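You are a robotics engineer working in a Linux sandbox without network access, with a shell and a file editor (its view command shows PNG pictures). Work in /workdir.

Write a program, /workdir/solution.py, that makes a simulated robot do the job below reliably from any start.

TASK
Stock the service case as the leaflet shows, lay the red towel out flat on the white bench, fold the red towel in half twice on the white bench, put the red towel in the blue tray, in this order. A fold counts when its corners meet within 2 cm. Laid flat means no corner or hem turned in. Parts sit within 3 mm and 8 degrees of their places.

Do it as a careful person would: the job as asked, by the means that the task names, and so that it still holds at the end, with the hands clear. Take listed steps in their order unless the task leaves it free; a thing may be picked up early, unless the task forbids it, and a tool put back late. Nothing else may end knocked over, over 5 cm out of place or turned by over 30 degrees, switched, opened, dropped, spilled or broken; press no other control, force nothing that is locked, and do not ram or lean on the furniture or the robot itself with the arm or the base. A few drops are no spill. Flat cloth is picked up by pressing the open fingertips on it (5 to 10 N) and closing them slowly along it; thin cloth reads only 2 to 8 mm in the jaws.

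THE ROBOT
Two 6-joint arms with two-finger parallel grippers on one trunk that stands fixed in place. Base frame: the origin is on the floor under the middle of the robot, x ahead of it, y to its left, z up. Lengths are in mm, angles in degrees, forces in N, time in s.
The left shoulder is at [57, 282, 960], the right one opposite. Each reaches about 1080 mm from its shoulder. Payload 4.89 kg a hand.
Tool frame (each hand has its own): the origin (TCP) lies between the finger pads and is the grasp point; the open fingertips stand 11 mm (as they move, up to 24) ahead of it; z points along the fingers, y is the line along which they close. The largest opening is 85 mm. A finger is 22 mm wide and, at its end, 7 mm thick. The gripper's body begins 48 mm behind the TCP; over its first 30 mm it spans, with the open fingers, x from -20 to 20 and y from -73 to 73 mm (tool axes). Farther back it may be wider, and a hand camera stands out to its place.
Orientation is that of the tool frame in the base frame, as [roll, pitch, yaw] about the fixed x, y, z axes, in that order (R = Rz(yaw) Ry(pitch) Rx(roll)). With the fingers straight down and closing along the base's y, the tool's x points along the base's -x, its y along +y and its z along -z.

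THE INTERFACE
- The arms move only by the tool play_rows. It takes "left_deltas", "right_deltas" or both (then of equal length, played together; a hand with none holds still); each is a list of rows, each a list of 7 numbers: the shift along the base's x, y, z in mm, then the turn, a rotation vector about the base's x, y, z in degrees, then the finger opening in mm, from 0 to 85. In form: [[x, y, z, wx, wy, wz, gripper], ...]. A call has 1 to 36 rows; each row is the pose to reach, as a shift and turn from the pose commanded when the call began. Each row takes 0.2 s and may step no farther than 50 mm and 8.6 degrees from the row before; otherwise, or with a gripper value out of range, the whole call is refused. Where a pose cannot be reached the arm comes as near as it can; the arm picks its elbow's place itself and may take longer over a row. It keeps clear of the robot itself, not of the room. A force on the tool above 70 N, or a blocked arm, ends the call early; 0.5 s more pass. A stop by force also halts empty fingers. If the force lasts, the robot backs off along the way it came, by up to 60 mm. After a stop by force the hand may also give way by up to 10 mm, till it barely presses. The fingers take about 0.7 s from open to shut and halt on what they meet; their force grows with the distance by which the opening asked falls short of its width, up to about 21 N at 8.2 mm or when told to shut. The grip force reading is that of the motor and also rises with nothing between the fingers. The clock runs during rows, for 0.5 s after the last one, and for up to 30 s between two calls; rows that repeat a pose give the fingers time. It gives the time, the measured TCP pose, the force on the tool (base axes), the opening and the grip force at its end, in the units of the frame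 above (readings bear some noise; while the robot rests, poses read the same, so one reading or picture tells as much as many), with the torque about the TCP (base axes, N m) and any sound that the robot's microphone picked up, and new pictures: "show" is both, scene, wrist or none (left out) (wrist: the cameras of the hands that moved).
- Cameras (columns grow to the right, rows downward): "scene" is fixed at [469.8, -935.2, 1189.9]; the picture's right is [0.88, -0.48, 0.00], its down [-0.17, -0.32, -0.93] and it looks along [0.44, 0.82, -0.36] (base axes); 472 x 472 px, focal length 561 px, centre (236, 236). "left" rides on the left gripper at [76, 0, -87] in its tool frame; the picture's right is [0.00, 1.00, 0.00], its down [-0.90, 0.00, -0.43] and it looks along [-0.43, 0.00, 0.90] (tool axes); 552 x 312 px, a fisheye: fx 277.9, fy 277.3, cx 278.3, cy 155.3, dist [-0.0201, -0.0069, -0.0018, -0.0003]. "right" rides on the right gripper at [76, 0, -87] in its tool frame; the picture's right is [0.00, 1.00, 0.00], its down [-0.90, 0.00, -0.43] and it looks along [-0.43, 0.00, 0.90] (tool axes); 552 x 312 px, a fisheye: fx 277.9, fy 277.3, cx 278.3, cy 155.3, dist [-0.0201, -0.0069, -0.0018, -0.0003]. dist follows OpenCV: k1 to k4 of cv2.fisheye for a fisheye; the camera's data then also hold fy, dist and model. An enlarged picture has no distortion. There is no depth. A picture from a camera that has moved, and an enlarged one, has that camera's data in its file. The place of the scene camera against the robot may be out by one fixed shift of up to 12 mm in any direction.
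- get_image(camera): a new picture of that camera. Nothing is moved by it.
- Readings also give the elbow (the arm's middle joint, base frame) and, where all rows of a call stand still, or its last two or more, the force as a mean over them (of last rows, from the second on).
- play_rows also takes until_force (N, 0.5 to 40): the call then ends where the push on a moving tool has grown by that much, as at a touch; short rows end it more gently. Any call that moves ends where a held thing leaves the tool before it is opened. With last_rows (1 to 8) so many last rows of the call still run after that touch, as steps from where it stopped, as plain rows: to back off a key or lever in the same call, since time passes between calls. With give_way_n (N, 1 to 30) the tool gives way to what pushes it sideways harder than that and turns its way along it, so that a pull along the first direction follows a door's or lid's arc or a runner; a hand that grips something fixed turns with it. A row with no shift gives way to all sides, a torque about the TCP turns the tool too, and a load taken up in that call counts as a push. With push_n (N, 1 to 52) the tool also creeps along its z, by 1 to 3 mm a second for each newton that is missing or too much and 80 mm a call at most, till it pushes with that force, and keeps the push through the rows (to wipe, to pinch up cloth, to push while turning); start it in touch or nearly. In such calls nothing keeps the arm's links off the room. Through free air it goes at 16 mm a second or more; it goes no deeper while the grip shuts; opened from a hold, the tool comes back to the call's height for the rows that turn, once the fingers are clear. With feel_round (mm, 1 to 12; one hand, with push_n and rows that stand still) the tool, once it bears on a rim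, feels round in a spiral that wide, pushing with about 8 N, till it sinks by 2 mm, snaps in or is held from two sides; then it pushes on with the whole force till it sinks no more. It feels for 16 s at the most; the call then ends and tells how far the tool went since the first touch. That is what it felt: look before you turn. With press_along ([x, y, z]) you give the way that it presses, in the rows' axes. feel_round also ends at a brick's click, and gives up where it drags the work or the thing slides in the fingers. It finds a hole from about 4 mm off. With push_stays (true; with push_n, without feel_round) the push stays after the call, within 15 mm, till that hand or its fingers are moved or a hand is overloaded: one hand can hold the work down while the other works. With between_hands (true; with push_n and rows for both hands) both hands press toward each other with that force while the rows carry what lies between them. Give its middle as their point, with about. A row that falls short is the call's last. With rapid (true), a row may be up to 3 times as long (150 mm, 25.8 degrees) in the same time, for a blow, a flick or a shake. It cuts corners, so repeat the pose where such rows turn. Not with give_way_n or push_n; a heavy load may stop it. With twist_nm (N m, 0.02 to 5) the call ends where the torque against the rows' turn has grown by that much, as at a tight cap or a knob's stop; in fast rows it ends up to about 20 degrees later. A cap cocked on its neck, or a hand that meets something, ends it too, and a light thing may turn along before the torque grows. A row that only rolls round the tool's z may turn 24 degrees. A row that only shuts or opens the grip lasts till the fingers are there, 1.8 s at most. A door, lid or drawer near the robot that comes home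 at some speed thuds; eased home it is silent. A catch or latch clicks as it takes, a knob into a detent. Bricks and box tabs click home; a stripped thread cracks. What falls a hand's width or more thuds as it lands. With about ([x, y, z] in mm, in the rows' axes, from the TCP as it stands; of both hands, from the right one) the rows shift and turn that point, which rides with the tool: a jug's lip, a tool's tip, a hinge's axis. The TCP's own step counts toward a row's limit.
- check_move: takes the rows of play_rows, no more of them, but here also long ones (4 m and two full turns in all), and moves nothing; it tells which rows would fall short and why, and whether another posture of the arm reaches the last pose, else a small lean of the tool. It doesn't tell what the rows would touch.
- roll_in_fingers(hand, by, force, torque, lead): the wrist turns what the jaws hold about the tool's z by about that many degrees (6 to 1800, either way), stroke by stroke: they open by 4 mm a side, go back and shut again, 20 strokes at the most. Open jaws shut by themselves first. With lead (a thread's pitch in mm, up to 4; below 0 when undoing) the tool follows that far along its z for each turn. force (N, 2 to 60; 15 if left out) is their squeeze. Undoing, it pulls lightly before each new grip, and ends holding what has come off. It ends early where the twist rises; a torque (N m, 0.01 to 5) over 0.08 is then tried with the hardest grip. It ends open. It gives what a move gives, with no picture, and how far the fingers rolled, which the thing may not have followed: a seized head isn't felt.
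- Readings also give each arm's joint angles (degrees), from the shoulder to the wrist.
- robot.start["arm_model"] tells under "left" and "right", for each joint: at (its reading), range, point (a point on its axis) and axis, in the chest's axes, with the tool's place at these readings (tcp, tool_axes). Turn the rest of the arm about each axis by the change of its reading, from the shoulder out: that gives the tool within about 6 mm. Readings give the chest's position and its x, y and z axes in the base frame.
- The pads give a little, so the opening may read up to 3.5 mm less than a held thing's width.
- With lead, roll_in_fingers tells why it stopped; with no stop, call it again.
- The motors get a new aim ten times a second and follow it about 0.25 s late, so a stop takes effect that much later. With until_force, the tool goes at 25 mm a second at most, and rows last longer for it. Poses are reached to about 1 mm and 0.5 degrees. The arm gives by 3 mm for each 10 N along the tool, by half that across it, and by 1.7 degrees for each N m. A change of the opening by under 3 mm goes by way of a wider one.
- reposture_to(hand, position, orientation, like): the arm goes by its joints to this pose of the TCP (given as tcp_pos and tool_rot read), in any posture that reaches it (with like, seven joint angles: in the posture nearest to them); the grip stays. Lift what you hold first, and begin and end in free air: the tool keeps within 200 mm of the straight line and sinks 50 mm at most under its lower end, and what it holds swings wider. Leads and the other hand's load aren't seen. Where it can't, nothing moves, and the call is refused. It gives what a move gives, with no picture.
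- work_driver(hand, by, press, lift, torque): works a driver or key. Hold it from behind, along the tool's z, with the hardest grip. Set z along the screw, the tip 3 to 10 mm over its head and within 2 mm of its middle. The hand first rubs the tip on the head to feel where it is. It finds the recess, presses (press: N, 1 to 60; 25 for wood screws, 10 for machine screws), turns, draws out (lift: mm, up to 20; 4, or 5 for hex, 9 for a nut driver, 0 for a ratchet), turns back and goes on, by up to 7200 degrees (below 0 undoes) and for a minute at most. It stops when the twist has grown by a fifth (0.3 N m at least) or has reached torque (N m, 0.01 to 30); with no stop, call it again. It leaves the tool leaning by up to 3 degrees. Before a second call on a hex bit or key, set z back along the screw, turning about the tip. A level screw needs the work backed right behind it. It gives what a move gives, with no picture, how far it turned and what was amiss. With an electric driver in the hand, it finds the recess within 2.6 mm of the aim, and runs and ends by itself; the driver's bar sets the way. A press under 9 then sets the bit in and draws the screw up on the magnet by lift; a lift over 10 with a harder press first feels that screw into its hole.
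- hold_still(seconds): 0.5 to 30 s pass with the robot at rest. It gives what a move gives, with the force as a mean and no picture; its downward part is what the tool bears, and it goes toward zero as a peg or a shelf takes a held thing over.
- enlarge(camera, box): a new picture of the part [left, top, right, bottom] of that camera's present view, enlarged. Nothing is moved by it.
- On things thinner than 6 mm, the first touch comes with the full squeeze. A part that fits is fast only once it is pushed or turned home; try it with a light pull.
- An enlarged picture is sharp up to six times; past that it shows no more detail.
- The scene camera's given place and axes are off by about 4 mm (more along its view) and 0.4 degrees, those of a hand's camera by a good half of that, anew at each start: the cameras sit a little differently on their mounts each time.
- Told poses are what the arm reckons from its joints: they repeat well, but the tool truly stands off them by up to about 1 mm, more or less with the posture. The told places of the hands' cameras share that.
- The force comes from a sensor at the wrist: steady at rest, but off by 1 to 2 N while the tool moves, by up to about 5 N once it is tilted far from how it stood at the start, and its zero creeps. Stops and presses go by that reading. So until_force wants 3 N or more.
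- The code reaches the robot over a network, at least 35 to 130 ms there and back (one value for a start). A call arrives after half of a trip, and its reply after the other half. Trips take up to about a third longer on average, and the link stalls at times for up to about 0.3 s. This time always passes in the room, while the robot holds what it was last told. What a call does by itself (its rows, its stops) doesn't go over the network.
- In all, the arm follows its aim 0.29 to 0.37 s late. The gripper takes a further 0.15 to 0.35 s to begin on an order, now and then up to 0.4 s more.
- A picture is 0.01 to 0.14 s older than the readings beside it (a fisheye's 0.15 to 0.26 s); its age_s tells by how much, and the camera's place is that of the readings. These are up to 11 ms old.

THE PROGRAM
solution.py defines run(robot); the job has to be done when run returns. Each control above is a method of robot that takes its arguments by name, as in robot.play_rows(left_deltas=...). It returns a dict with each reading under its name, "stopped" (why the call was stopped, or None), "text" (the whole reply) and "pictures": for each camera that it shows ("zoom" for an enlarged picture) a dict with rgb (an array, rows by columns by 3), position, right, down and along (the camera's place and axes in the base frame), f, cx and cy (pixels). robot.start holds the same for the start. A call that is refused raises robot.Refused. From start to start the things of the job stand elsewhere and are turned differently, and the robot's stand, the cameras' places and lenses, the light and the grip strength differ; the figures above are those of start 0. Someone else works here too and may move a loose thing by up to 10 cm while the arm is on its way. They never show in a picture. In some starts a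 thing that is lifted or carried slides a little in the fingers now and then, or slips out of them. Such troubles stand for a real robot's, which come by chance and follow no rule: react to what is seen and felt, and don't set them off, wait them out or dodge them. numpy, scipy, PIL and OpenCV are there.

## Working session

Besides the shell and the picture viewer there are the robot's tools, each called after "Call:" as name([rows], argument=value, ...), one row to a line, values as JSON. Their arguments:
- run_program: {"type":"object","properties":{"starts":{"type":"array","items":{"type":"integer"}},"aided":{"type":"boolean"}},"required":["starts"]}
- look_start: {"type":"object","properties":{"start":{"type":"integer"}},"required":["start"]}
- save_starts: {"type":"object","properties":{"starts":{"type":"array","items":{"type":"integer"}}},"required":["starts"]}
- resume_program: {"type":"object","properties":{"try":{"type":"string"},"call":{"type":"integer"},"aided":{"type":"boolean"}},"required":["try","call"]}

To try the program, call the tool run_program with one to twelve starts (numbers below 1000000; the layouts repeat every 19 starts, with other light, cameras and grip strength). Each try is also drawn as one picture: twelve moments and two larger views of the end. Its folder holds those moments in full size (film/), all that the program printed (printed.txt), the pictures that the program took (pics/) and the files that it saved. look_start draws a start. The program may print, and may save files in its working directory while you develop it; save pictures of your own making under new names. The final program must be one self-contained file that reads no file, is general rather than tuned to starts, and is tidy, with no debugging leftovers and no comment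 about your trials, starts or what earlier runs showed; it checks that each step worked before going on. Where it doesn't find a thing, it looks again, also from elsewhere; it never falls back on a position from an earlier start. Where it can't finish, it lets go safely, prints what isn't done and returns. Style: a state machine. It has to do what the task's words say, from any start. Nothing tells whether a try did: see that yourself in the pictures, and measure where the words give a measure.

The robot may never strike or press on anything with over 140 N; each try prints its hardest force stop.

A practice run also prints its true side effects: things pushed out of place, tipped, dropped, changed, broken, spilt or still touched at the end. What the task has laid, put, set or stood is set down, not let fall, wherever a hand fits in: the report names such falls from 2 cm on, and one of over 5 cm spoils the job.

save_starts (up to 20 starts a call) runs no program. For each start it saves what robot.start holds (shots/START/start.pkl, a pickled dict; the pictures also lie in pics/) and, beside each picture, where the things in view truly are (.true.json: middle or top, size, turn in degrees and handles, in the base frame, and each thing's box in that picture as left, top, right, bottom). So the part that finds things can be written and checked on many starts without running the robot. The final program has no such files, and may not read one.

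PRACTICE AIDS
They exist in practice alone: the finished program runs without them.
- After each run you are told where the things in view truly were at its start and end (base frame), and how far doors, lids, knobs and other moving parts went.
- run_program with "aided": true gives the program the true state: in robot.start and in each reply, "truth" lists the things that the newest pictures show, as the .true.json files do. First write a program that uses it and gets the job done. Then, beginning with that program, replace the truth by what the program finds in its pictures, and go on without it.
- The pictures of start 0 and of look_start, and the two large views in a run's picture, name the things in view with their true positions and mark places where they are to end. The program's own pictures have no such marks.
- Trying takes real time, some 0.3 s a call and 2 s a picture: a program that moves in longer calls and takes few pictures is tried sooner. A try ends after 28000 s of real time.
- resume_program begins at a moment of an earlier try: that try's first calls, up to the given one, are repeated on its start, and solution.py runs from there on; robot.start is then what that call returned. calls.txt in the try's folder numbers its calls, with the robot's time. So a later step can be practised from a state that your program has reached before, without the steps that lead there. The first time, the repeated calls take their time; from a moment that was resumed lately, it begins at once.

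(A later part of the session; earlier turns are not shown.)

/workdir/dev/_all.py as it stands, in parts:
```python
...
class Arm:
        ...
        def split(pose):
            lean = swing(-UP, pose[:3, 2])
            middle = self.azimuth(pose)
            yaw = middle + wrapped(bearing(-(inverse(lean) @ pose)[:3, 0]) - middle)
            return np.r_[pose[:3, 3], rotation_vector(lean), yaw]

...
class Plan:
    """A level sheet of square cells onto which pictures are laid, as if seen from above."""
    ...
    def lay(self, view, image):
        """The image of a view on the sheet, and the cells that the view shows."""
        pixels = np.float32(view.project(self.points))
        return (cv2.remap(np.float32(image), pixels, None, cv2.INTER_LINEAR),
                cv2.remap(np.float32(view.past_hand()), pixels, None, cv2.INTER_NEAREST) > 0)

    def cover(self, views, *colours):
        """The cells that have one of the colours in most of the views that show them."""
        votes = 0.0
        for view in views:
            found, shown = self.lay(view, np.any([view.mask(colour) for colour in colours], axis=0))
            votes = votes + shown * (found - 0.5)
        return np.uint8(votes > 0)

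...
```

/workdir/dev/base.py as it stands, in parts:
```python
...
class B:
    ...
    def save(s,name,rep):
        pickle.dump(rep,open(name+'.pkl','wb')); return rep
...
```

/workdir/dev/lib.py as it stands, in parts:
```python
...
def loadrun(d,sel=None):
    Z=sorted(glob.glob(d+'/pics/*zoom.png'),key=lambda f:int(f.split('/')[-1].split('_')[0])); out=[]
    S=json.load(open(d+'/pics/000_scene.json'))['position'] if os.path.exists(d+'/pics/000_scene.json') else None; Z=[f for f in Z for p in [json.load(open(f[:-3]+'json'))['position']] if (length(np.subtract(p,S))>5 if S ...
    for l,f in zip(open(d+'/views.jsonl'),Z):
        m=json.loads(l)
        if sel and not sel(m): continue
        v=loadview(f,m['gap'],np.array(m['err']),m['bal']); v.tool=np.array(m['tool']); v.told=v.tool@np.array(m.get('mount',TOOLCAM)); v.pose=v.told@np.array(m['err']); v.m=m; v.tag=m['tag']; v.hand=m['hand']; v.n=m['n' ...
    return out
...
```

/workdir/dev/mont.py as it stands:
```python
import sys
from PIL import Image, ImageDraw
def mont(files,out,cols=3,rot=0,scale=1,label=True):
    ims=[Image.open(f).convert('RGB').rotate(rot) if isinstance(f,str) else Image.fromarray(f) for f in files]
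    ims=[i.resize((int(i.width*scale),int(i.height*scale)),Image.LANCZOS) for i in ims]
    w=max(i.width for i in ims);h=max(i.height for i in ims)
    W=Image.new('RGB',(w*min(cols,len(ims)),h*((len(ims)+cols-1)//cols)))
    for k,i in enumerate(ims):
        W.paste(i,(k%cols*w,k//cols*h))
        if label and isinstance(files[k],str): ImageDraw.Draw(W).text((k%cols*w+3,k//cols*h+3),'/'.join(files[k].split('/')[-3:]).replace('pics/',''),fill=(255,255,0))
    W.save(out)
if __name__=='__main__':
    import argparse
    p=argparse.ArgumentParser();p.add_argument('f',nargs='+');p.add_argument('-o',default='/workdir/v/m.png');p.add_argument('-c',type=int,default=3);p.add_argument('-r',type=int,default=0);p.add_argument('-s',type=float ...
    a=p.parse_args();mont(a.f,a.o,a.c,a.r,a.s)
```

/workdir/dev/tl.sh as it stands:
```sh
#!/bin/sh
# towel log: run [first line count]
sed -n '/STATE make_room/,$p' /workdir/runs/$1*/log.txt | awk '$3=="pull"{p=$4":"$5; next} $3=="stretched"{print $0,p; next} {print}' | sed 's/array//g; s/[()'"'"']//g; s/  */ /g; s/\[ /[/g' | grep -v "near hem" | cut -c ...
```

Call:
run_program(starts=[2,3,7,11,12,14,10,15], aided=true)

```text
start 2: the program ran to its end; ended at 345 s after 189 calls; force stops 0; side effects: shop towel is still touched; picture: runs/035_start2/film.png
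truly, at the start (base frame, mm): service case middle [938.0, -344.0, 756.0], turned -61.0 degrees; belt carton middle [722.0, -295.0, 775.0], turned -151.0 degrees; rod oil bottle middle [694.0, -157.0, 778.0], turned 46.0 degrees; swab tube middle [752.0, -240.0, 781.0], turned -96.0 degrees; spare feed motor middle [642.0, -364.0, 769.0], turned 174.0 degrees; grease pot middle [786.0, -523.0, 758.0], turned 148.0 degrees; fuse carton middle [645.0, -311.0, 760.0], turned -91.0 degrees; flanged idler middle [692.0, -407.0, 749.0], turned 58.0 degrees; idler spring middle [771.0, -437.0, 761.0], turned -177.0 degrees; small tape roll middle [674.0, -537.0, 749.0], turned 51.0 degrees; red towel middle [735.0, 224.0, 761.0], its own corners [[712.0, 249.0, 742.0], [665.0, 132.0, 741.0], [698.0, 138.0, 771.0], [831.0, 353.0, 743.0]], 27% lying open; white bench top [945.0, -50.0, 740.0], turned -90.0 degrees; blue tray top [995.0, 208.0, 744.0], turned -73.0 degrees; spring stand middle [655.0, -475.0, 749.0], turned 0.0 degrees
truly, at the end (base frame, mm): service case middle [938.0, -344.0, 756.0], turned -61.0 degrees; belt carton middle [722.0, -295.0, 775.0], turned -151.0 degrees; rod oil bottle middle [695.0, -157.0, 778.0], turned 46.0 degrees; swab tube middle [752.0, -240.0, 781.0], turned -96.0 degrees; spare feed motor middle [642.0, -364.0, 769.0], turned 174.0 degrees; grease pot middle [786.0, -523.0, 758.0], turned 148.0 degrees; fuse carton middle [645.0, -311.0, 760.0], turned -91.0 degrees; flanged idler middle [692.0, -407.0, 749.0], turned 58.0 degrees; idler spring middle [771.0, -437.0, 761.0], turned -177.0 degrees; small tape roll middle [674.0, -537.0, 749.0], turned 51.0 degrees; red towel middle [531.0, 459.0, 859.0], its own corners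 [[550.0, 488.0, 755.0], [537.0, 485.0, 1027.0], [496.0, 425.0, 822.0], [533.0, 439.0, 665.0]], 15% lying open; white bench top [945.0, -50.0, 740.0], turned -90.0 degrees; blue tray top [1101.0, 206.0, 744.0], turned -90.0 degrees; spring stand middle [655.0, -475.0, 749.0], turned 0.0 degrees
take_next_corner: the towel is not in the fingers
take_next_corner: the towel is not in the fingers
NOT DONE

start 3: the program ran to its end; ended at 297 s after 159 calls; force stops 0; side effects: shop towel is still touched; picture: runs/035_start3/film.png
truly, at the start (base frame, mm): service case middle [913.0, -366.0, 756.0], turned -88.0 degrees; belt carton middle [662.0, -255.0, 775.0], turned -160.0 degrees; rod oil bottle middle [759.0, -505.0, 778.0], turned -152.0 degrees; swab tube middle [774.0, -167.0, 781.0], turned -131.0 degrees; spare feed motor middle [687.0, -145.0, 769.0], turned 1.0 degrees; grease pot middle [765.0, -386.0, 758.0], turned -159.0 degrees; fuse carton middle [858.0, -544.0, 760.0], turned -18.0 degrees; flanged idler middle [640.0, -134.0, 749.0], turned 87.0 degrees; idler spring middle [771.0, -453.0, 761.0], turned -4.0 degrees; small tape roll middle [689.0, -341.0, 749.0], turned -131.0 degrees; red towel middle [745.0, 343.0, 759.0], its own corners [[707.0, 375.0, 741.0], [697.0, 231.0, 741.0], [747.0, 250.0, 771.0], [821.0, 461.0, 741.0]], 30% lying open; white bench top [945.0, -50.0, 740.0], turned -90.0 degrees; blue tray top [1066.0, 171.0, 744.0], turned -103.0 degrees; spring stand middle [655.0, -475.0, 749.0], turned 0.0 degrees
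truly, at the end (base frame, mm): service case middle [913.0, -366.0, 756.0], turned -88.0 degrees; belt carton middle [662.0, -255.0, 775.0], turned -160.0 degrees; rod oil bottle middle [759.0, -505.0, 778.0], turned -152.0 degrees; swab tube middle [774.0, -167.0, 781.0], turned -131.0 degrees; spare feed motor middle [687.0, -145.0, 769.0], turned 1.0 degrees; grease pot middle [765.0, -386.0, 758.0], turned -159.0 degrees; fuse carton middle [858.0, -544.0, 760.0], turned -18.0 degrees; flanged idler middle [640.0, -134.0, 749.0], turned 87.0 degrees; idler spring middle [771.0, -453.0, 761.0], turned -4.0 degrees; small tape roll middle [689.0, -341.0, 749.0], turned -131.0 degrees; red towel middle [530.0, 463.0, 847.0], its own corners [[494.0, 465.0, 1003.0], [476.0, 450.0, 714.0], [518.0, 431.0, 647.0], [568.0, 484.0, 834.0]], 10% lying open; white bench top [945.0, -50.0, 740.0], turned -90.0 degrees; blue tray top [1097.0, 168.0, 744.0], turned -90.0 degrees; spring stand middle [655.0, -475.0, 749.0], turned 0.0 degrees
take_far_corner: the towel is not in the fingers
take_far_corner: the towel is not in the fingers
take_far_corner: the towel is not in the fingers
NOT DONE

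start 7: the program crashed; ended at 356 s after 192 calls; force stops 0; side effects: shop towel is still touched; picture: runs/035_start7/film.png
truly, at the start (base frame, mm): service case middle [930.0, -302.0, 756.0], turned -99.0 degrees; belt carton middle [731.0, -192.0, 775.0], turned 175.0 degrees; rod oil bottle middle [655.0, -300.0, 778.0], turned 163.0 degrees; swab tube middle [795.0, -215.0, 781.0], turned -74.0 degrees; spare feed motor middle [741.0, -379.0, 769.0], turned -127.0 degrees; grease pot middle [745.0, -135.0, 758.0], turned 97.0 degrees; fuse carton middle [746.0, -451.0, 760.0], turned -68.0 degrees; flanged idler middle [770.0, -509.0, 749.0], turned 178.0 degrees; idler spring middle [674.0, -376.0, 761.0], turned 69.0 degrees; small tape roll middle [888.0, -495.0, 749.0], turned -76.0 degrees; red towel middle [752.0, 257.0, 760.0], its own corners [[727.0, 271.0, 741.0], [724.0, 138.0, 741.0], [754.0, 185.0, 769.0], [822.0, 366.0, 741.0]], 25% lying open; white bench top [945.0, -50.0, 740.0], turned -90.0 degrees; blue tray top [1008.0, 332.0, 744.0], turned -112.0 degrees; spring stand middle [655.0, -475.0, 749.0], turned 0.0 degrees
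truly, at the end (base frame, mm): service case middle [930.0, -302.0, 756.0], turned -99.0 degrees; belt carton middle [731.0, -192.0, 775.0], turned 175.0 degrees; rod oil bottle middle [655.0, -300.0, 778.0], turned 163.0 degrees; swab tube middle [795.0, -215.0, 781.0], turned -74.0 degrees; spare feed motor middle [741.0, -379.0, 769.0], turned -127.0 degrees; grease pot middle [745.0, -135.0, 758.0], turned 97.0 degrees; fuse carton middle [746.0, -451.0, 760.0], turned -68.0 degrees; flanged idler middle [770.0, -509.0, 749.0], turned 178.0 degrees; idler spring middle [674.0, -376.0, 761.0], turned 69.0 degrees; small tape roll middle [888.0, -495.0, 749.0], turned -76.0 degrees; red towel middle [633.0, 339.0, 876.0], its own corners [[616.0, 378.0, 943.0], [669.0, 334.0, 741.0], [586.0, 369.0, 704.0], [611.0, 372.0, 950.0]], 11% lying open; white bench top [945.0, -50.0, 740.0], turned -90.0 degrees; blue tray top [1100.0, 334.0, 744.0], turned -90.0 degrees
take_next_corner: the towel is not in the fingers
SHORT 355.6 ['stopped in row 6 (right hand): the held thing left the tool; the commanded pose is now the measured one'] stopped in row 6 (right hand): the held thing left the tool; the commanded pose is now the measured one
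Traceback (most recent call last):
  File "solution.py", line 2057, in run
    job.run(state)
    ~~~~~~~^^^^^^^
  File "solution.py", line 1823, in run
    self.rig.park(hand)
    ~~~~~~~~~~~~~^^^^^^
  File "solution.py", line 280, in park
    self.travel({hand: goal}, BENCH_HEIGHT + 170)
    ~~~~~~~~~~~^^^^^^^^^^^^^^^^^^^^^^^^^^^^^^^^^^
  File "solution.py", line 274, in travel
    self.go({hand: [self.raised(hand, self.pose(hand), height), self.raised(hand, goal, height), goal]
    ~~~~~~~^^^^^^^^^^^^^^^^^^^^^^^^^^^^^^^^^^^^^^^^^^^^^^^^^^^^^^^^^^^^^^^^^^^^^^^^^^^^^^^^^^^^^^^^^^^
  File "solution.py", line 263, in go
    raise Trouble(stopped or f"the {hand} hand did not get where it was sent")
<run_path>.Trouble: stopped in row 6 (right hand): the held thing left the tool; the commanded pose is now the measured one

start 11: the program crashed; ended at 405 s after 219 calls; force stops 0; side effects: shop towel is still touched; picture: runs/035_start11/film.png
truly, at the start (base frame, mm): service case middle [928.0, -350.0, 756.0], turned -67.0 degrees; belt carton middle [689.0, -427.0, 775.0], turned -10.0 degrees; rod oil bottle middle [862.0, -645.0, 778.0], turned -120.0 degrees; swab tube middle [783.0, -355.0, 781.0], turned -78.0 degrees; spare feed motor middle [690.0, -362.0, 769.0], turned 6.0 degrees; grease pot middle [675.0, -258.0, 758.0], turned -176.0 degrees; fuse carton middle [963.0, -558.0, 760.0], turned 84.0 degrees; flanged idler middle [829.0, -556.0, 749.0], turned -10.0 degrees; idler spring middle [727.0, -179.0, 761.0], turned -46.0 degrees; small tape roll middle [753.0, -543.0, 749.0], turned 121.0 degrees; red towel middle [722.0, 265.0, 760.0], its own corners [[701.0, 274.0, 741.0], [651.0, 168.0, 742.0], [713.0, 186.0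, 763.0], [831.0, 377.0, 741.0]], 28% lying open; white bench top [945.0, -100.0, 740.0], turned -90.0 degrees; blue tray top [973.0, 114.0, 744.0], turned -101.0 degrees; spring stand middle [655.0, -525.0, 749.0], turned 0.0 degrees
truly, at the end (base frame, mm): service case middle [928.0, -350.0, 756.0], turned -67.0 degrees; belt carton middle [689.0, -427.0, 775.0], turned -10.0 degrees; rod oil bottle middle [862.0, -645.0, 778.0], turned -120.0 degrees; swab tube middle [783.0, -355.0, 781.0], turned -78.0 degrees; spare feed motor middle [690.0, -362.0, 769.0], turned 6.0 degrees; grease pot middle [675.0, -258.0, 758.0], turned -176.0 degrees; fuse carton middle [963.0, -558.0, 760.0], turned 84.0 degrees; flanged idler middle [829.0, -556.0, 749.0], turned -10.0 degrees; idler spring middle [727.0, -179.0, 761.0], turned -46.0 degrees; small tape roll middle [753.0, -543.0, 749.0], turned 121.0 degrees; red towel middle [706.0, -61.0, 983.0], its own corners [[683.0, -102.0, 851.0], [714.0, -79.0, 972.0], [691.0, -66.0, 1038.0], [697.0, -55.0, 824.0]], 10% lying open; white bench top [945.0, -100.0, 740.0], turned -90.0 degrees; blue tray top [1095.0, 144.0, 744.0], turned -91.0 degrees
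take_next_corner: the towel is not in the fingers
SHORT 404.6 ['stopped in row 5 (left hand): the held thing left the tool; the commanded pose is now the measured one'] stopped in row 5 (left hand): the held thing left the tool; the commanded pose is now the measured one
Traceback (most recent call last):
  File "solution.py", line 2057, in run
    job.run(state)
    ~~~~~~~^^^^^^^
  File "solution.py", line 1823, in run
    self.rig.park(hand)
    ~~~~~~~~~~~~~^^^^^^
  File "solution.py", line 280, in park
    self.travel({hand: goal}, BENCH_HEIGHT + 170)
    ~~~~~~~~~~~^^^^^^^^^^^^^^^^^^^^^^^^^^^^^^^^^^
  File "solution.py", line 274, in travel
    self.go({hand: [self.raised(hand, self.pose(hand), height), self.raised(hand, goal, height), goal]
    ~~~~~~~^^^^^^^^^^^^^^^^^^^^^^^^^^^^^^^^^^^^^^^^^^^^^^^^^^^^^^^^^^^^^^^^^^^^^^^^^^^^^^^^^^^^^^^^^^^
  File "solution.py", line 263, in go
    raise Trouble(stopped or f"the {hand} hand did not get where it was sent")
<run_path>.Trouble: stopped in row 5 (left hand): the held thing left the tool; the commanded pose is now the measured one

start 12: the program crashed; ended at 387 s after 207 calls; force stops 0; side effects: shop towel is still touched; picture: runs/035_start12/film.png
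truly, at the start (base frame, mm): service case middle [957.0, -478.0, 756.0], turned -85.0 degrees; belt carton middle [924.0, -320.0, 775.0], turned -69.0 degrees; rod oil bottle middle [809.0, -532.0, 778.0], turned -21.0 degrees; swab tube middle [815.0, -240.0, 781.0], turned -80.0 degrees; spare feed motor middle [919.0, -624.0, 769.0], turned 142.0 degrees; grease pot middle [800.0, -446.0, 758.0], turned 163.0 degrees; fuse carton middle [796.0, -189.0, 760.0], turned 20.0 degrees; flanged idler middle [653.0, -220.0, 749.0], turned 30.0 degrees; idler spring middle [645.0, -370.0, 761.0], turned 107.0 degrees; small tape roll middle [709.0, -404.0, 749.0], turned -169.0 degrees; red towel middle [746.0, 271.0, 759.0], its own corners [[718.0, 309.0, 742.0], [683.0, 166.0, 741.0], [751.0, 178.0, 763.0], [823.0, 382.0, 741.0]], 28% lying open; blue tray top [1062.0, 197.0, 744.0], turned -109.0 degrees; spring stand middle [655.0, -525.0, 749.0], turned 0.0 degrees
truly, at the end (base frame, mm): service case middle [957.0, -478.0, 756.0], turned -85.0 degrees; belt carton middle [924.0, -320.0, 775.0], turned -69.0 degrees; rod oil bottle middle [809.0, -532.0, 778.0], turned -21.0 degrees; swab tube middle [815.0, -240.0, 781.0], turned -80.0 degrees; spare feed motor middle [919.0, -624.0, 769.0], turned 142.0 degrees; grease pot middle [800.0, -446.0, 758.0], turned 163.0 degrees; fuse carton middle [796.0, -189.0, 760.0], turned 20.0 degrees; flanged idler middle [653.0, -220.0, 749.0], turned 30.0 degrees; idler spring middle [645.0, -370.0, 761.0], turned 107.0 degrees; small tape roll middle [709.0, -404.0, 749.0], turned -169.0 degrees; red towel middle [634.0, 339.0, 902.0], its own corners [[630.0, 373.0, 741.0], [634.0, 399.0, 782.0], [597.0, 357.0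, 980.0], [611.0, 354.0, 878.0]], 12% lying open; white bench top [945.0, -100.0, 740.0], turned -90.0 degrees; blue tray top [1103.0, 196.0, 744.0], turned -90.0 degrees
take_next_corner: the towel is not in the fingers
take_next_corner: the towel is not in the fingers
SHORT 387.3 ['stopped in row 8 (right hand): the held thing left the tool; the commanded pose is now the measured one'] stopped in row 8 (right hand): the held thing left the tool; the commanded pose is now the measured one
Traceback (most recent call last):
  File "solution.py", line 2057, in run
    job.run(state)
    ~~~~~~~^^^^^^^
  File "solution.py", line 1823, in run
    self.rig.park(hand)
    ~~~~~~~~~~~~~^^^^^^
  File "solution.py", line 280, in park
    self.travel({hand: goal}, BENCH_HEIGHT + 170)
    ~~~~~~~~~~~^^^^^^^^^^^^^^^^^^^^^^^^^^^^^^^^^^
  File "solution.py", line 274, in travel
    self.go({hand: [self.raised(hand, self.pose(hand), height), self.raised(hand, goal, height), goal]
    ~~~~~~~^^^^^^^^^^^^^^^^^^^^^^^^^^^^^^^^^^^^^^^^^^^^^^^^^^^^^^^^^^^^^^^^^^^^^^^^^^^^^^^^^^^^^^^^^^^
  File "solution.py", line 263, in go
    raise Trouble(stopped or f"the {hand} hand did not get where it was sent")
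<run_path>.Trouble: stopped in row 8 (right hand): the held thing left the tool; the commanded pose is now the measured one

start 14: the program ran to its end; ended at 387 s after 204 calls; force stops 0; side effects: shop towel is still touched; picture: runs/035_start14/film.png
truly, at the start (base frame, mm): service case middle [929.0, -284.0, 756.0], turned -91.0 degrees; belt carton middle [803.0, -151.0, 775.0], turned -15.0 degrees; rod oil bottle middle [789.0, -206.0, 778.0], turned 101.0 degrees; swab tube middle [737.0, -308.0, 781.0], turned -105.0 degrees; spare feed motor middle [702.0, -564.0, 769.0], turned 155.0 degrees; grease pot middle [875.0, -438.0, 758.0], turned -4.0 degrees; fuse carton middle [676.0, -395.0, 760.0], turned 117.0 degrees; flanged idler middle [676.0, -248.0, 749.0], turned -27.0 degrees; idler spring middle [782.0, -299.0, 761.0], turned -39.0 degrees; small tape roll middle [934.0, -508.0, 749.0], turned 74.0 degrees; red towel middle [739.0, 311.0, 759.0], its own corners [[713.0, 345.0, 741.0], [654.0, 223.0, 742.0], [705.0, 237.0, 770.0], [871.0, 393.0, 743.0]], 29% lying open; white bench top [945.0, -50.0, 740.0], turned -90.0 degrees; blue tray top [1068.0, 282.0, 744.0], turned -109.0 degrees; spring stand middle [655.0, -475.0, 749.0], turned 0.0 degrees
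truly, at the end (base frame, mm): service case middle [929.0, -284.0, 756.0], turned -91.0 degrees; belt carton middle [803.0, -151.0, 775.0], turned -15.0 degrees; rod oil bottle middle [789.0, -206.0, 778.0], turned 101.0 degrees; swab tube middle [737.0, -308.0, 781.0], turned -105.0 degrees; spare feed motor middle [702.0, -564.0, 769.0], turned 155.0 degrees; grease pot middle [875.0, -438.0, 758.0], turned -4.0 degrees; fuse carton middle [676.0, -395.0, 760.0], turned 117.0 degrees; flanged idler middle [676.0, -248.0, 749.0], turned -27.0 degrees; idler spring middle [782.0, -299.0, 761.0], turned -39.0 degrees; small tape roll middle [934.0, -508.0, 749.0], turned 74.0 degrees; red towel middle [526.0, 466.0, 855.0], its own corners [[451.0, 504.0, 834.0], [540.0, 509.0, 659.0], [582.0, 425.0, 742.0], [534.0, 482.0, 989.0]], 13% lying open; white bench top [945.0, -50.0, 740.0], turned -90.0 degrees; blue tray top [1102.0, 282.0, 744.0], turned -90.0 degrees; spring stand middle [655.0, -475.0, 749.0], turned 0.0 degrees
take_next_corner: the towel is not in the fingers
take_next_corner: the towel is not in the fingers
take_next_corner: the towel is not in the fingers
NOT DONE

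start 10: the program ran to its end; ended at 278 s after 142 calls; force stops 0; side effects: none; picture: runs/035_start10/film.png
truly, at the start (base frame, mm): service case middle [878.0, -457.0, 756.0], turned -15.0 degrees; belt carton middle [663.0, -156.0, 775.0], turned -17.0 degrees; rod oil bottle middle [748.0, -247.0, 778.0], turned 64.0 degrees; swab tube middle [804.0, -201.0, 781.0], turned -86.0 degrees; spare feed motor middle [643.0, -261.0, 769.0], turned -118.0 degrees; grease pot middle [762.0, -144.0, 758.0], turned -87.0 degrees; fuse carton middle [934.0, -203.0, 760.0], turned 6.0 degrees; flanged idler middle [892.0, -121.0, 749.0], turned 37.0 degrees; idler spring middle [687.0, -416.0, 761.0], turned 125.0 degrees; small tape roll middle [672.0, -343.0, 749.0], turned -76.0 degrees; red towel middle [755.0, 332.0, 760.0], its own corners [[727.0, 345.0, 741.0], [709.0, 214.0, 741.0], [752.0, 252.0, 777.0], [826.0, 439.0, 741.0]], 30% lying open; white bench top [945.0, -50.0, 740.0], turned -90.0 degrees; blue tray top [1102.0, 252.0, 744.0], turned -58.0 degrees; spring stand middle [655.0, -475.0, 749.0], turned 0.0 degrees
truly, at the end (base frame, mm): service case middle [878.0, -457.0, 756.0], turned -15.0 degrees; belt carton middle [663.0, -156.0, 775.0], turned -17.0 degrees; rod oil bottle middle [748.0, -247.0, 778.0], turned 64.0 degrees; swab tube middle [804.0, -201.0, 781.0], turned -86.0 degrees; spare feed motor middle [643.0, -261.0, 769.0], turned -118.0 degrees; grease pot middle [762.0, -144.0, 758.0], turned -87.0 degrees; fuse carton middle [934.0, -203.0, 760.0], turned 6.0 degrees; flanged idler middle [892.0, -121.0, 749.0], turned 37.0 degrees; idler spring middle [687.0, -416.0, 761.0], turned 125.0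 degrees; small tape roll middle [672.0, -343.0, 749.0], turned -76.0 degrees; red towel middle [788.0, 112.0, 741.0], its own corners [[963.0, 233.0, 741.0], [612.0, 262.0, 743.0], [609.0, -31.0, 741.0], [963.0, -30.0, 744.0]], 99% lying open; white bench top [945.0, -50.0, 740.0], turned -90.0 degrees; blue tray top [1102.0, 253.0, 744.0], turned -90.0 degrees; spring stand middle [655.0, -475.0, 749.0], turned 0.0 degrees
NOT DONE

start 15: the program crashed; ended at 320 s after 169 calls; force stops 0; side effects: shop towel is still touched; picture: runs/035_start15/film.png
truly, at the start (base frame, mm): service case middle [936.0, -394.0, 756.0], turned -74.0 degrees; belt carton middle [713.0, -537.0, 775.0], turned -42.0 degrees; rod oil bottle middle [884.0, -598.0, 778.0], turned -21.0 degrees; swab tube middle [675.0, -182.0, 781.0], turned -125.0 degrees; spare feed motor middle [706.0, -409.0, 769.0], turned 94.0 degrees; grease pot middle [865.0, -114.0, 758.0], turned 122.0 degrees; fuse carton middle [774.0, -367.0, 760.0], turned 157.0 degrees; flanged idler middle [643.0, -251.0, 749.0], turned 111.0 degrees; idler spring middle [786.0, -463.0, 761.0], turned 88.0 degrees; small tape roll middle [782.0, -235.0, 749.0], turned 49.0 degrees; red towel middle [740.0, 305.0, 761.0], its own corners [[712.0, 347.0, 742.0], [677.0, 198.0, 742.0], [728.0, 224.0, 777.0], [815.0, 407.0, 741.0]], 29% lying open; white bench top [945.0, -50.0, 740.0], turned -90.0 degrees; blue tray top [1011.0, 193.0, 744.0], turned -83.0 degrees; spring stand middle [655.0, -475.0, 749.0], turned 0.0 degrees
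truly, at the end (base frame, mm): service case middle [936.0, -394.0, 756.0], turned -74.0 degrees; belt carton middle [713.0, -537.0, 775.0], turned -42.0 degrees; rod oil bottle middle [884.0, -598.0, 778.0], turned -21.0 degrees; swab tube middle [675.0, -182.0, 781.0], turned -125.0 degrees; spare feed motor middle [706.0, -409.0, 769.0], turned 94.0 degrees; grease pot middle [865.0, -114.0, 758.0], turned 122.0 degrees; fuse carton middle [774.0, -367.0, 760.0], turned 157.0 degrees; flanged idler middle [643.0, -251.0, 749.0], turned 111.0 degrees; idler spring middle [786.0, -463.0, 761.0], turned 88.0 degrees; small tape roll middle [782.0, -235.0, 749.0], turned 49.0 degrees; red towel middle [696.0, -8.0, 895.0], its own corners [[661.0, 92.0, 873.0], [748.0, 56.0, 745.0], [726.0, -46.0, 803.0], [720.0, -26.0, 1067.0]], 14% lying open; white bench top [945.0, -50.0, 740.0], turned -90.0 degrees; blue tray top [1102.0, 193.0, 744.0], turned -90.0 degrees
SHORT 189.3 ['stopped in row 12 (left hand): the held thing left the tool; the commanded pose is now the measured one'] stopped in row 12 (left hand): the held thing left the tool; the commanded pose is now the measured one
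take_next_corner: stopped in row 12 (left hand): the held thing left the tool; the commanded pose is now the measured one
take_far_corner: the towel is not in the fingers
SHORT 319.8 ['stopped in row 6 (left hand): the held thing left the tool; the commanded pose is now the measured one'] stopped in row 6 (left hand): the held thing left the tool; the commanded pose is now the measured one
Traceback (most recent call last):
  File "solution.py", line 2057, in run
    job.run(state)
    ~~~~~~~^^^^^^^
  File "solution.py", line 1823, in run
    self.rig.park(hand)
    ~~~~~~~~~~~~~^^^^^^
  File "solution.py", line 280, in park
    self.travel({hand: goal}, BENCH_HEIGHT + 170)
    ~~~~~~~~~~~^^^^^^^^^^^^^^^^^^^^^^^^^^^^^^^^^^
  File "solution.py", line 274, in travel
    self.go({hand: [self.raised(hand, self.pose(hand), height), self.raised(hand, goal, height), goal]
    ~~~~~~~^^^^^^^^^^^^^^^^^^^^^^^^^^^^^^^^^^^^^^^^^^^^^^^^^^^^^^^^^^^^^^^^^^^^^^^^^^^^^^^^^^^^^^^^^^^
  File "solution.py", line 263, in go
    raise Trouble(stopped or f"the {hand} hand did not get where it was sent")
<run_path>.Trouble: stopped in row 6 (left hand): the held thing left the tool; the commanded pose is now the measured one
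```

```bash
cd /workdir; for s in 2 3 14; do echo == $s; dev/tl.sh 035_start$s 1 60 150 | grep -vE "STATE|tray|trouble" | head -17; done
```

```text
== 2
88.2 v41 look [[712,249,742],[665,132,741],[698,138,771],[831,353,743]], 0.27 [7.9, 7.9]
88.2 v41 tips [l, [668, 132], 20, 0.69, l, [645, 249], 18, 0.33, l, [858, 257], 160, 0.33, l, [667, 281], -80, 0.3]
104.5 v41 pinched [[712,249,741],[708,135,741],[723,152,765],[830,354,743]], 0.28 [3.6, 7.9]
111.8 v41 hang [[756,-58,852],[698,-67,1159],[698,-80,1194],[678,-100,856]], 0.07 [3.6, 7.9]
121.2 v42 free [[769, 48], 136, 0.87, [699, 49], 74, 0.07, [662, 73], 33, 0.25]
132.1 v42 pinched [[733,105,742],[694,352,831],[701,338,865],[681,65,752]], 0.28 [3.6, 3.3]
144.6 v42 stretched [[741,-27,879],[708,240,1061],[706,225,1096],[683,-83,1036]], 0.22 [3.6, 3.6] 291.13:2.25
156.0 v42 hang [[651,268,982],[754,297,811],[716,303,885],[678,315,1140]], 0.14 [30.4, 3.3]
165.1 v43 free [[827, 183], -119, 0.57, [647, 109], -10, 0.35, [781, -235], 119, 0.16]
175.9 v43 pinched [[690,-31,741],[784,143,741],[688,71,741],[669,-125,810]], 0.36 [2.6, 3.3]
189.5 v43 stretched [[708,6,893],[699,236,1057],[655,158,909],[697,-107,1033]], 0.21 [2.6, 3.3] 328.84:1.6
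203.7 v44 free [[830, -7], 157, 0.69, [773, 176], 204, 0.38, [637, -97], 67, 0.03]
214.9 v44 pinched [[815,-5,741],[672,231,741],[770,164,741],[667,-78,743]], 0.44 [2.6, 0.0]
214.9 v44 TROUBLE the towel is not in the fingers
229.6 v44 hang [[733,-56,894],[729,-73,1152],[674,-121,983],[725,-123,818]], 0.14 [2.6, 30.0]
239.3 v45 free [[695, 18], 67, 0.17, [819, 91], 153, 0.24, [631, 215], 25, 0.12]
249.9 v45 pinched [[749,106,741],[719,335,819],[640,216,741],[715,69,743]], 0.4 [2.6, 2.6]
== 3
86.5 v41 look [[707,375,741],[697,231,741],[747,250,771],[821,461,741]], 0.3 [8.0, 7.7]
86.5 v41 tips [l, [698, 233], 41, 0.77, l, [809, 484], -105, 0.36, l, [657, 369], -51, 0.29, l, [850, 416], 179, 0.25]
104.8 v41 pinched [[706,375,741],[730,254,741],[753,259,755],[821,462,741]], 0.29 [2.6, 7.7]
113.2 v41 hang [[719,-10,884],[704,-42,1164],[667,-89,918],[698,-66,758]], 0.13 [1.9, 7.7]
122.5 v42 free [[710, -8], 67, 0.54, [595, 170], 41, 0.69]
133.2 v42 pinched [[760,150,741],[702,378,836],[595,170,741],[726,30,741]], 0.51 [1.9, 2.9]
146.7 v42 stretched [[733,35,878],[715,297,1063],[662,123,885],[716,-88,1063]], 0.34 [1.9, 2.9] 363.07:0.75
160.8 v43 free [[836, 11], 149, 0.29, [640, 293], -62, 0.23]
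174.0 v43 pinched [[791,61,741],[639,295,746],[753,131,741],[651,-96,742]], 0.47 [3.2, 2.9]
183.3 v43 stretched [[698,206,1058],[669,227,769],[679,-41,791],[716,-4,1064]], 0.12 [3.2, 2.9] 195:5.3
195.3 v43 hang [[683,-63,1152],[650,-54,870],[706,-103,799],[760,-76,986]], 0.12 [2.6, 30.1]
205.1 v44 free [[710, 13], 86, 0.66, [801, 96], 166, 0.37, [619, 136], 6, 0.21]
215.9 v44 pinched [[674,354,830],[642,121,742],[714,30,744],[752,199,751]], 0.38 [2.6, 0.0]
215.9 v44 TROUBLE the towel is not in the fingers
230.8 v44 hang [[677,-65,1154],[663,-48,868],[689,-101,806],[766,-53,987]], 0.1 [2.6, 30.1]
240.5 v45 free [[700, 16], 80, 0.64, [805, 92], 161, 0.44, [613, 140], 7, 0.16]
251.1 v45 pinched [[674,354,829],[650,119,741],[704,29,744],[742,208,743]], 0.39 [2.6, 0.0]
== 14
92.6 v41 look [[713,345,741],[654,223,742],[705,237,770],[871,393,743]], 0.29 [8.4, 8.4]
92.6 v41 tips [l, [868, 393], 217, 0.8, l, [656, 224], 27, 0.75, l, [649, 341], 18, 0.32, l, [860, 330], 135, 0.25]
107.5 v41 pinched [[712,345,741],[654,223,742],[715,232,773],[835,377,741]], 0.28 [3.9, 8.4]
115.3 v41 hang [[619,-84,923],[728,-135,842],[780,-119,1013],[702,-64,1159]], 0.11 [3.9, 8.4]
124.7 v42 free [[678, 38], 93, 0.75, [620, 93], 13, 0.25, [847, 267], 186, 0.9]
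135.5 v42 pinched [[647,216,741],[676,78,741],[850,268,741],[698,356,831]], 0.39 [3.9, 2.8]
150.9 v42 stretched [[659,102,870],[718,-82,1064],[764,122,923],[711,253,1060]], 0.32 [3.9, 2.8] 310.22:1.15
162.7 v42 hang [[675,254,879],[712,278,1164],[763,354,968],[709,309,778]], 0.14 [30.0, 2.8]
171.8 v43 free [[723, 214], -95, 0.23, [625, 58], 1, 0.07, [811, 42], -139, 0.29]
182.3 v43 pinched [[682,14,741],[706,-143,833],[814,42,743],[695,169,741]], 0.39 [3.1, 2.8]
196.1 v43 stretched [[645,136,933],[718,-96,1063],[769,42,866],[698,263,1057]], 0.33 [3.1, 2.8] 337.04:1.35
210.3 v44 free [[873, 38], 171, 0.79, [644, -106], 75, 0.23, [608, -70], 17, 0.22]
222.3 v44 pinched [[713,146,741],[639,-109,743],[854,38,741],[626,259,741]], 0.54 [3.1, 0.0]
222.3 v44 TROUBLE the towel is not in the fingers
237.6 v44 hang [[678,-99,982],[720,-137,812],[718,-60,892],[689,-70,1160]], 0.15 [3.1, 30.0]
247.5 v45 free [[738, 22], 101, 0.24, [668, 42], 40, 0.36, [600, 244], 9, 0.16]
258.5 v45 pinched [[608,239,744],[700,67,741],[745,170,741],[687,352,832]], 0.48 [3.1, 2.0]
```

```bash
cd /workdir && cat > dev/t13.py <<'E'
"""top views of all looks by a caller: runprefix caller [cell cols maxper]"""
from lib import *
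ims=[]; cell=float(sys.argv[3]) if len(sys.argv)>3 else 2.4
for d in sorted(glob.glob('runs/'+sys.argv[1]+'*'),key=lambda d:int(d.split('start')[1])):
    for v in loadrun(d,lambda m:sys.argv[2] in m['by'] and m['by'][0]=='look')[:int(sys.argv[5]) if len(sys.argv)>5 else 9]:
        P=Plan((770,100),np.array([230,450]),742,4); c=P.cover([v],'red'); y=P.points[...,1][c>0].mean()
        P=Plan((770,y),np.array([200,250]),742,cell); im,sh=P.lay(v,v.rgb); im=np.ascontiguousarray(np.uint8(255*np.clip(im/255,0,1)**.7).transpose(1,0,2)[::-1,::-1]); cv2.putText(im,d.split('start')[1]+':'+str(v.n)+v.hand[0],(5,15),0,.5,(0,0,255)); ims.append(im)
c=int(sys.argv[4]) if len(sys.argv)>4 else 6; ims+=[0*ims[0]]*(-len(ims)%c)
Image.fromarray(np.vstack([np.hstack(ims[i:i+c]) for i in range(0,len(ims),c)])).save('v/m.png')
E
python3 dev/t13.py 035 take_next_corner 2.3 6 3
```

```text
(no output)
```

View /workdir/v/m.png

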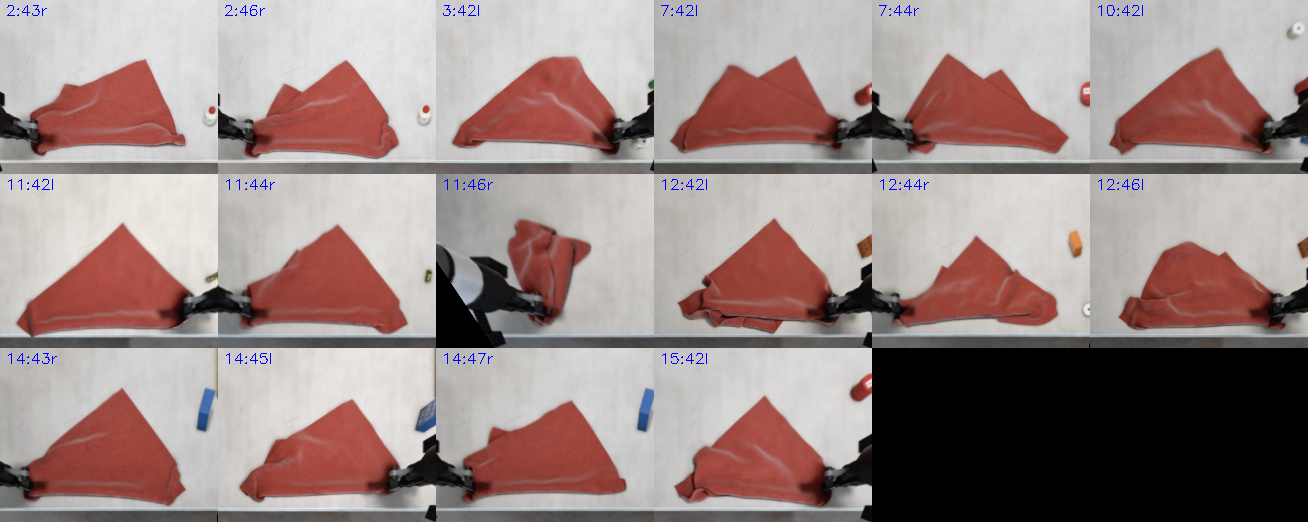

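```bash
cd /workdir; for s in 2 3 7 10 11 12 14 15; do echo -n "$s: "; awk '/STATE take_far/{k="f"} /STATE take_next/{k="N"} /STATE spread/{k="a"} $3=="pinched"{printf "%s%s%s ",k,$(NF-1),$NF} $3=="pull"{p=$4} $3=="stretched"{printf "<%d> ",p-5}' runs/035_start$s/log.txt; echo; done; grep STATE runs/035_start14/log.txt | head -8; sed -n '88,112p' runs/035_start14/calls.txt | paste - - - - -; grep -n "push_n" dev/e*.py dev/cloth0.py dev/f1.py | cut -c1-220 | head
```

```text
2: a[3.6,7.9] f[3.6,3.3] <286> f[2.6,3.3] <323> N[2.6,0.0] f[2.6,2.6] <301> f[3.3,2.6] <315> N[2.6,0.0] 
3: a[2.6,7.7] f[1.9,2.9] <358> N[3.2,2.9] <190> f[2.6,0.0] f[2.6,0.0] f[2.6,0.0] 
7: a[3.0,8.4] f[3.0,2.3] <356> N[0.0,2.3] f[4.2,2.3] <337> N[3.4,2.3] <170> f[2.3,2.3] <307> f[2.3,2.7] <293> 
10: a[2.3,8.8] f[2.3,2.3] <337> N[2.3,2.3] <200> 
11: a[2.6,9.0] f[2.6,3.2] <355> N[0.0,3.2] f[2.9,3.2] <344> N[2.9,0.6] <357> f[6.4,0.6] <357> N[4.8,3.5] <180> f[2.6,3.5] <220> 
12: a[3.8,9.0] f[3.8,2.6] <313> N[0.0,2.6] f[3.2,1.9] <335> N[3.2,0.0] f[2.9,2.9] <330> N[3.5,2.9] <170> f[3.2,3.2] <200> 
14: a[3.9,8.4] f[3.9,2.8] <305> f[3.1,2.8] <332> N[3.1,0.0] f[3.1,2.0] <320> N[0.0,2.0] f[2.8,2.0] <319> N[2.5,0.0] 
15: a[3.6,8.8] f[3.6,2.4] <320> N[1.6,2.4] f[0.0,2.4] f[3.6,2.4] <272> f[3.6,2.8] <268> 
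64.3 v37 STATE make_room call 48
87.3 v39 STATE spread_towel call 59
107.5 v41 STATE take_far_corner call 69
150.9 v42 STATE take_far_corner call 91
196.1 v43 STATE take_next_corner call 115
222.3 v44 STATE drop_towel call 127
226.0 v44 STATE take_far_corner call 129
273.7 v45 STATE take_next_corner call 152
88 148.4 s play_rows	89 149.6 s play_rows	90 150.9 s play_rows	91 151.0 s enlarge	92 153.0 s play_rows
93 154.5 s play_rows	94 157.4 s play_rows	95 158.2 s play_rows	96 162.7 s play_rows	97 162.8 s enlarge
98 168.7 s play_rows	99 171.8 s play_rows	100 171.8 s enlarge	101 175.4 s play_rows	102 177.4 s play_rows
103 181.5 s play_rows	104 182.3 s play_rows	105 182.4 s enlarge	106 184.3 s play_rows	107 187.2 s play_rows
108 188.4 s play_rows	109 189.7 s play_rows	110 191.0 s play_rows	111 192.2 s play_rows	112 193.6 s play_rows
dev/e6.py:7:    g.play({h:[(shift(x=(578-N[h][0])*u)@P[h],24) for u in [0]*6+list(np.linspace(0,1,8))+[1]] for h in HANDS},push_n=4)
dev/e6lib.py:7:    g.play({h:[(shift(x=(578-N[h][0])*u)@P[h],24) for u in [0]*6+list(np.linspace(0,1,8))+[1]] for h in HANDS},push_n=4)
dev/e7.py:14:    g.play({h:[(shift(x=(578-N[h][0])*u)@P[h],24) for u in [0]*6+list(np.linspace(0,1,12))+[1]] for h in HANDS},push_n=push); print([g.force(h) for h in HANDS])
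dev/cloth0.py:33:        g.play({h:[(shift(*(heading(jobs[h][1])*(op-o)/2))@g.pose(h),o) for o in [op]*4+list(np.linspace(op,0,steps+1)[1:])+[0,0]] for h in P},push_n=push); print([g.force(h) for h in P])
```

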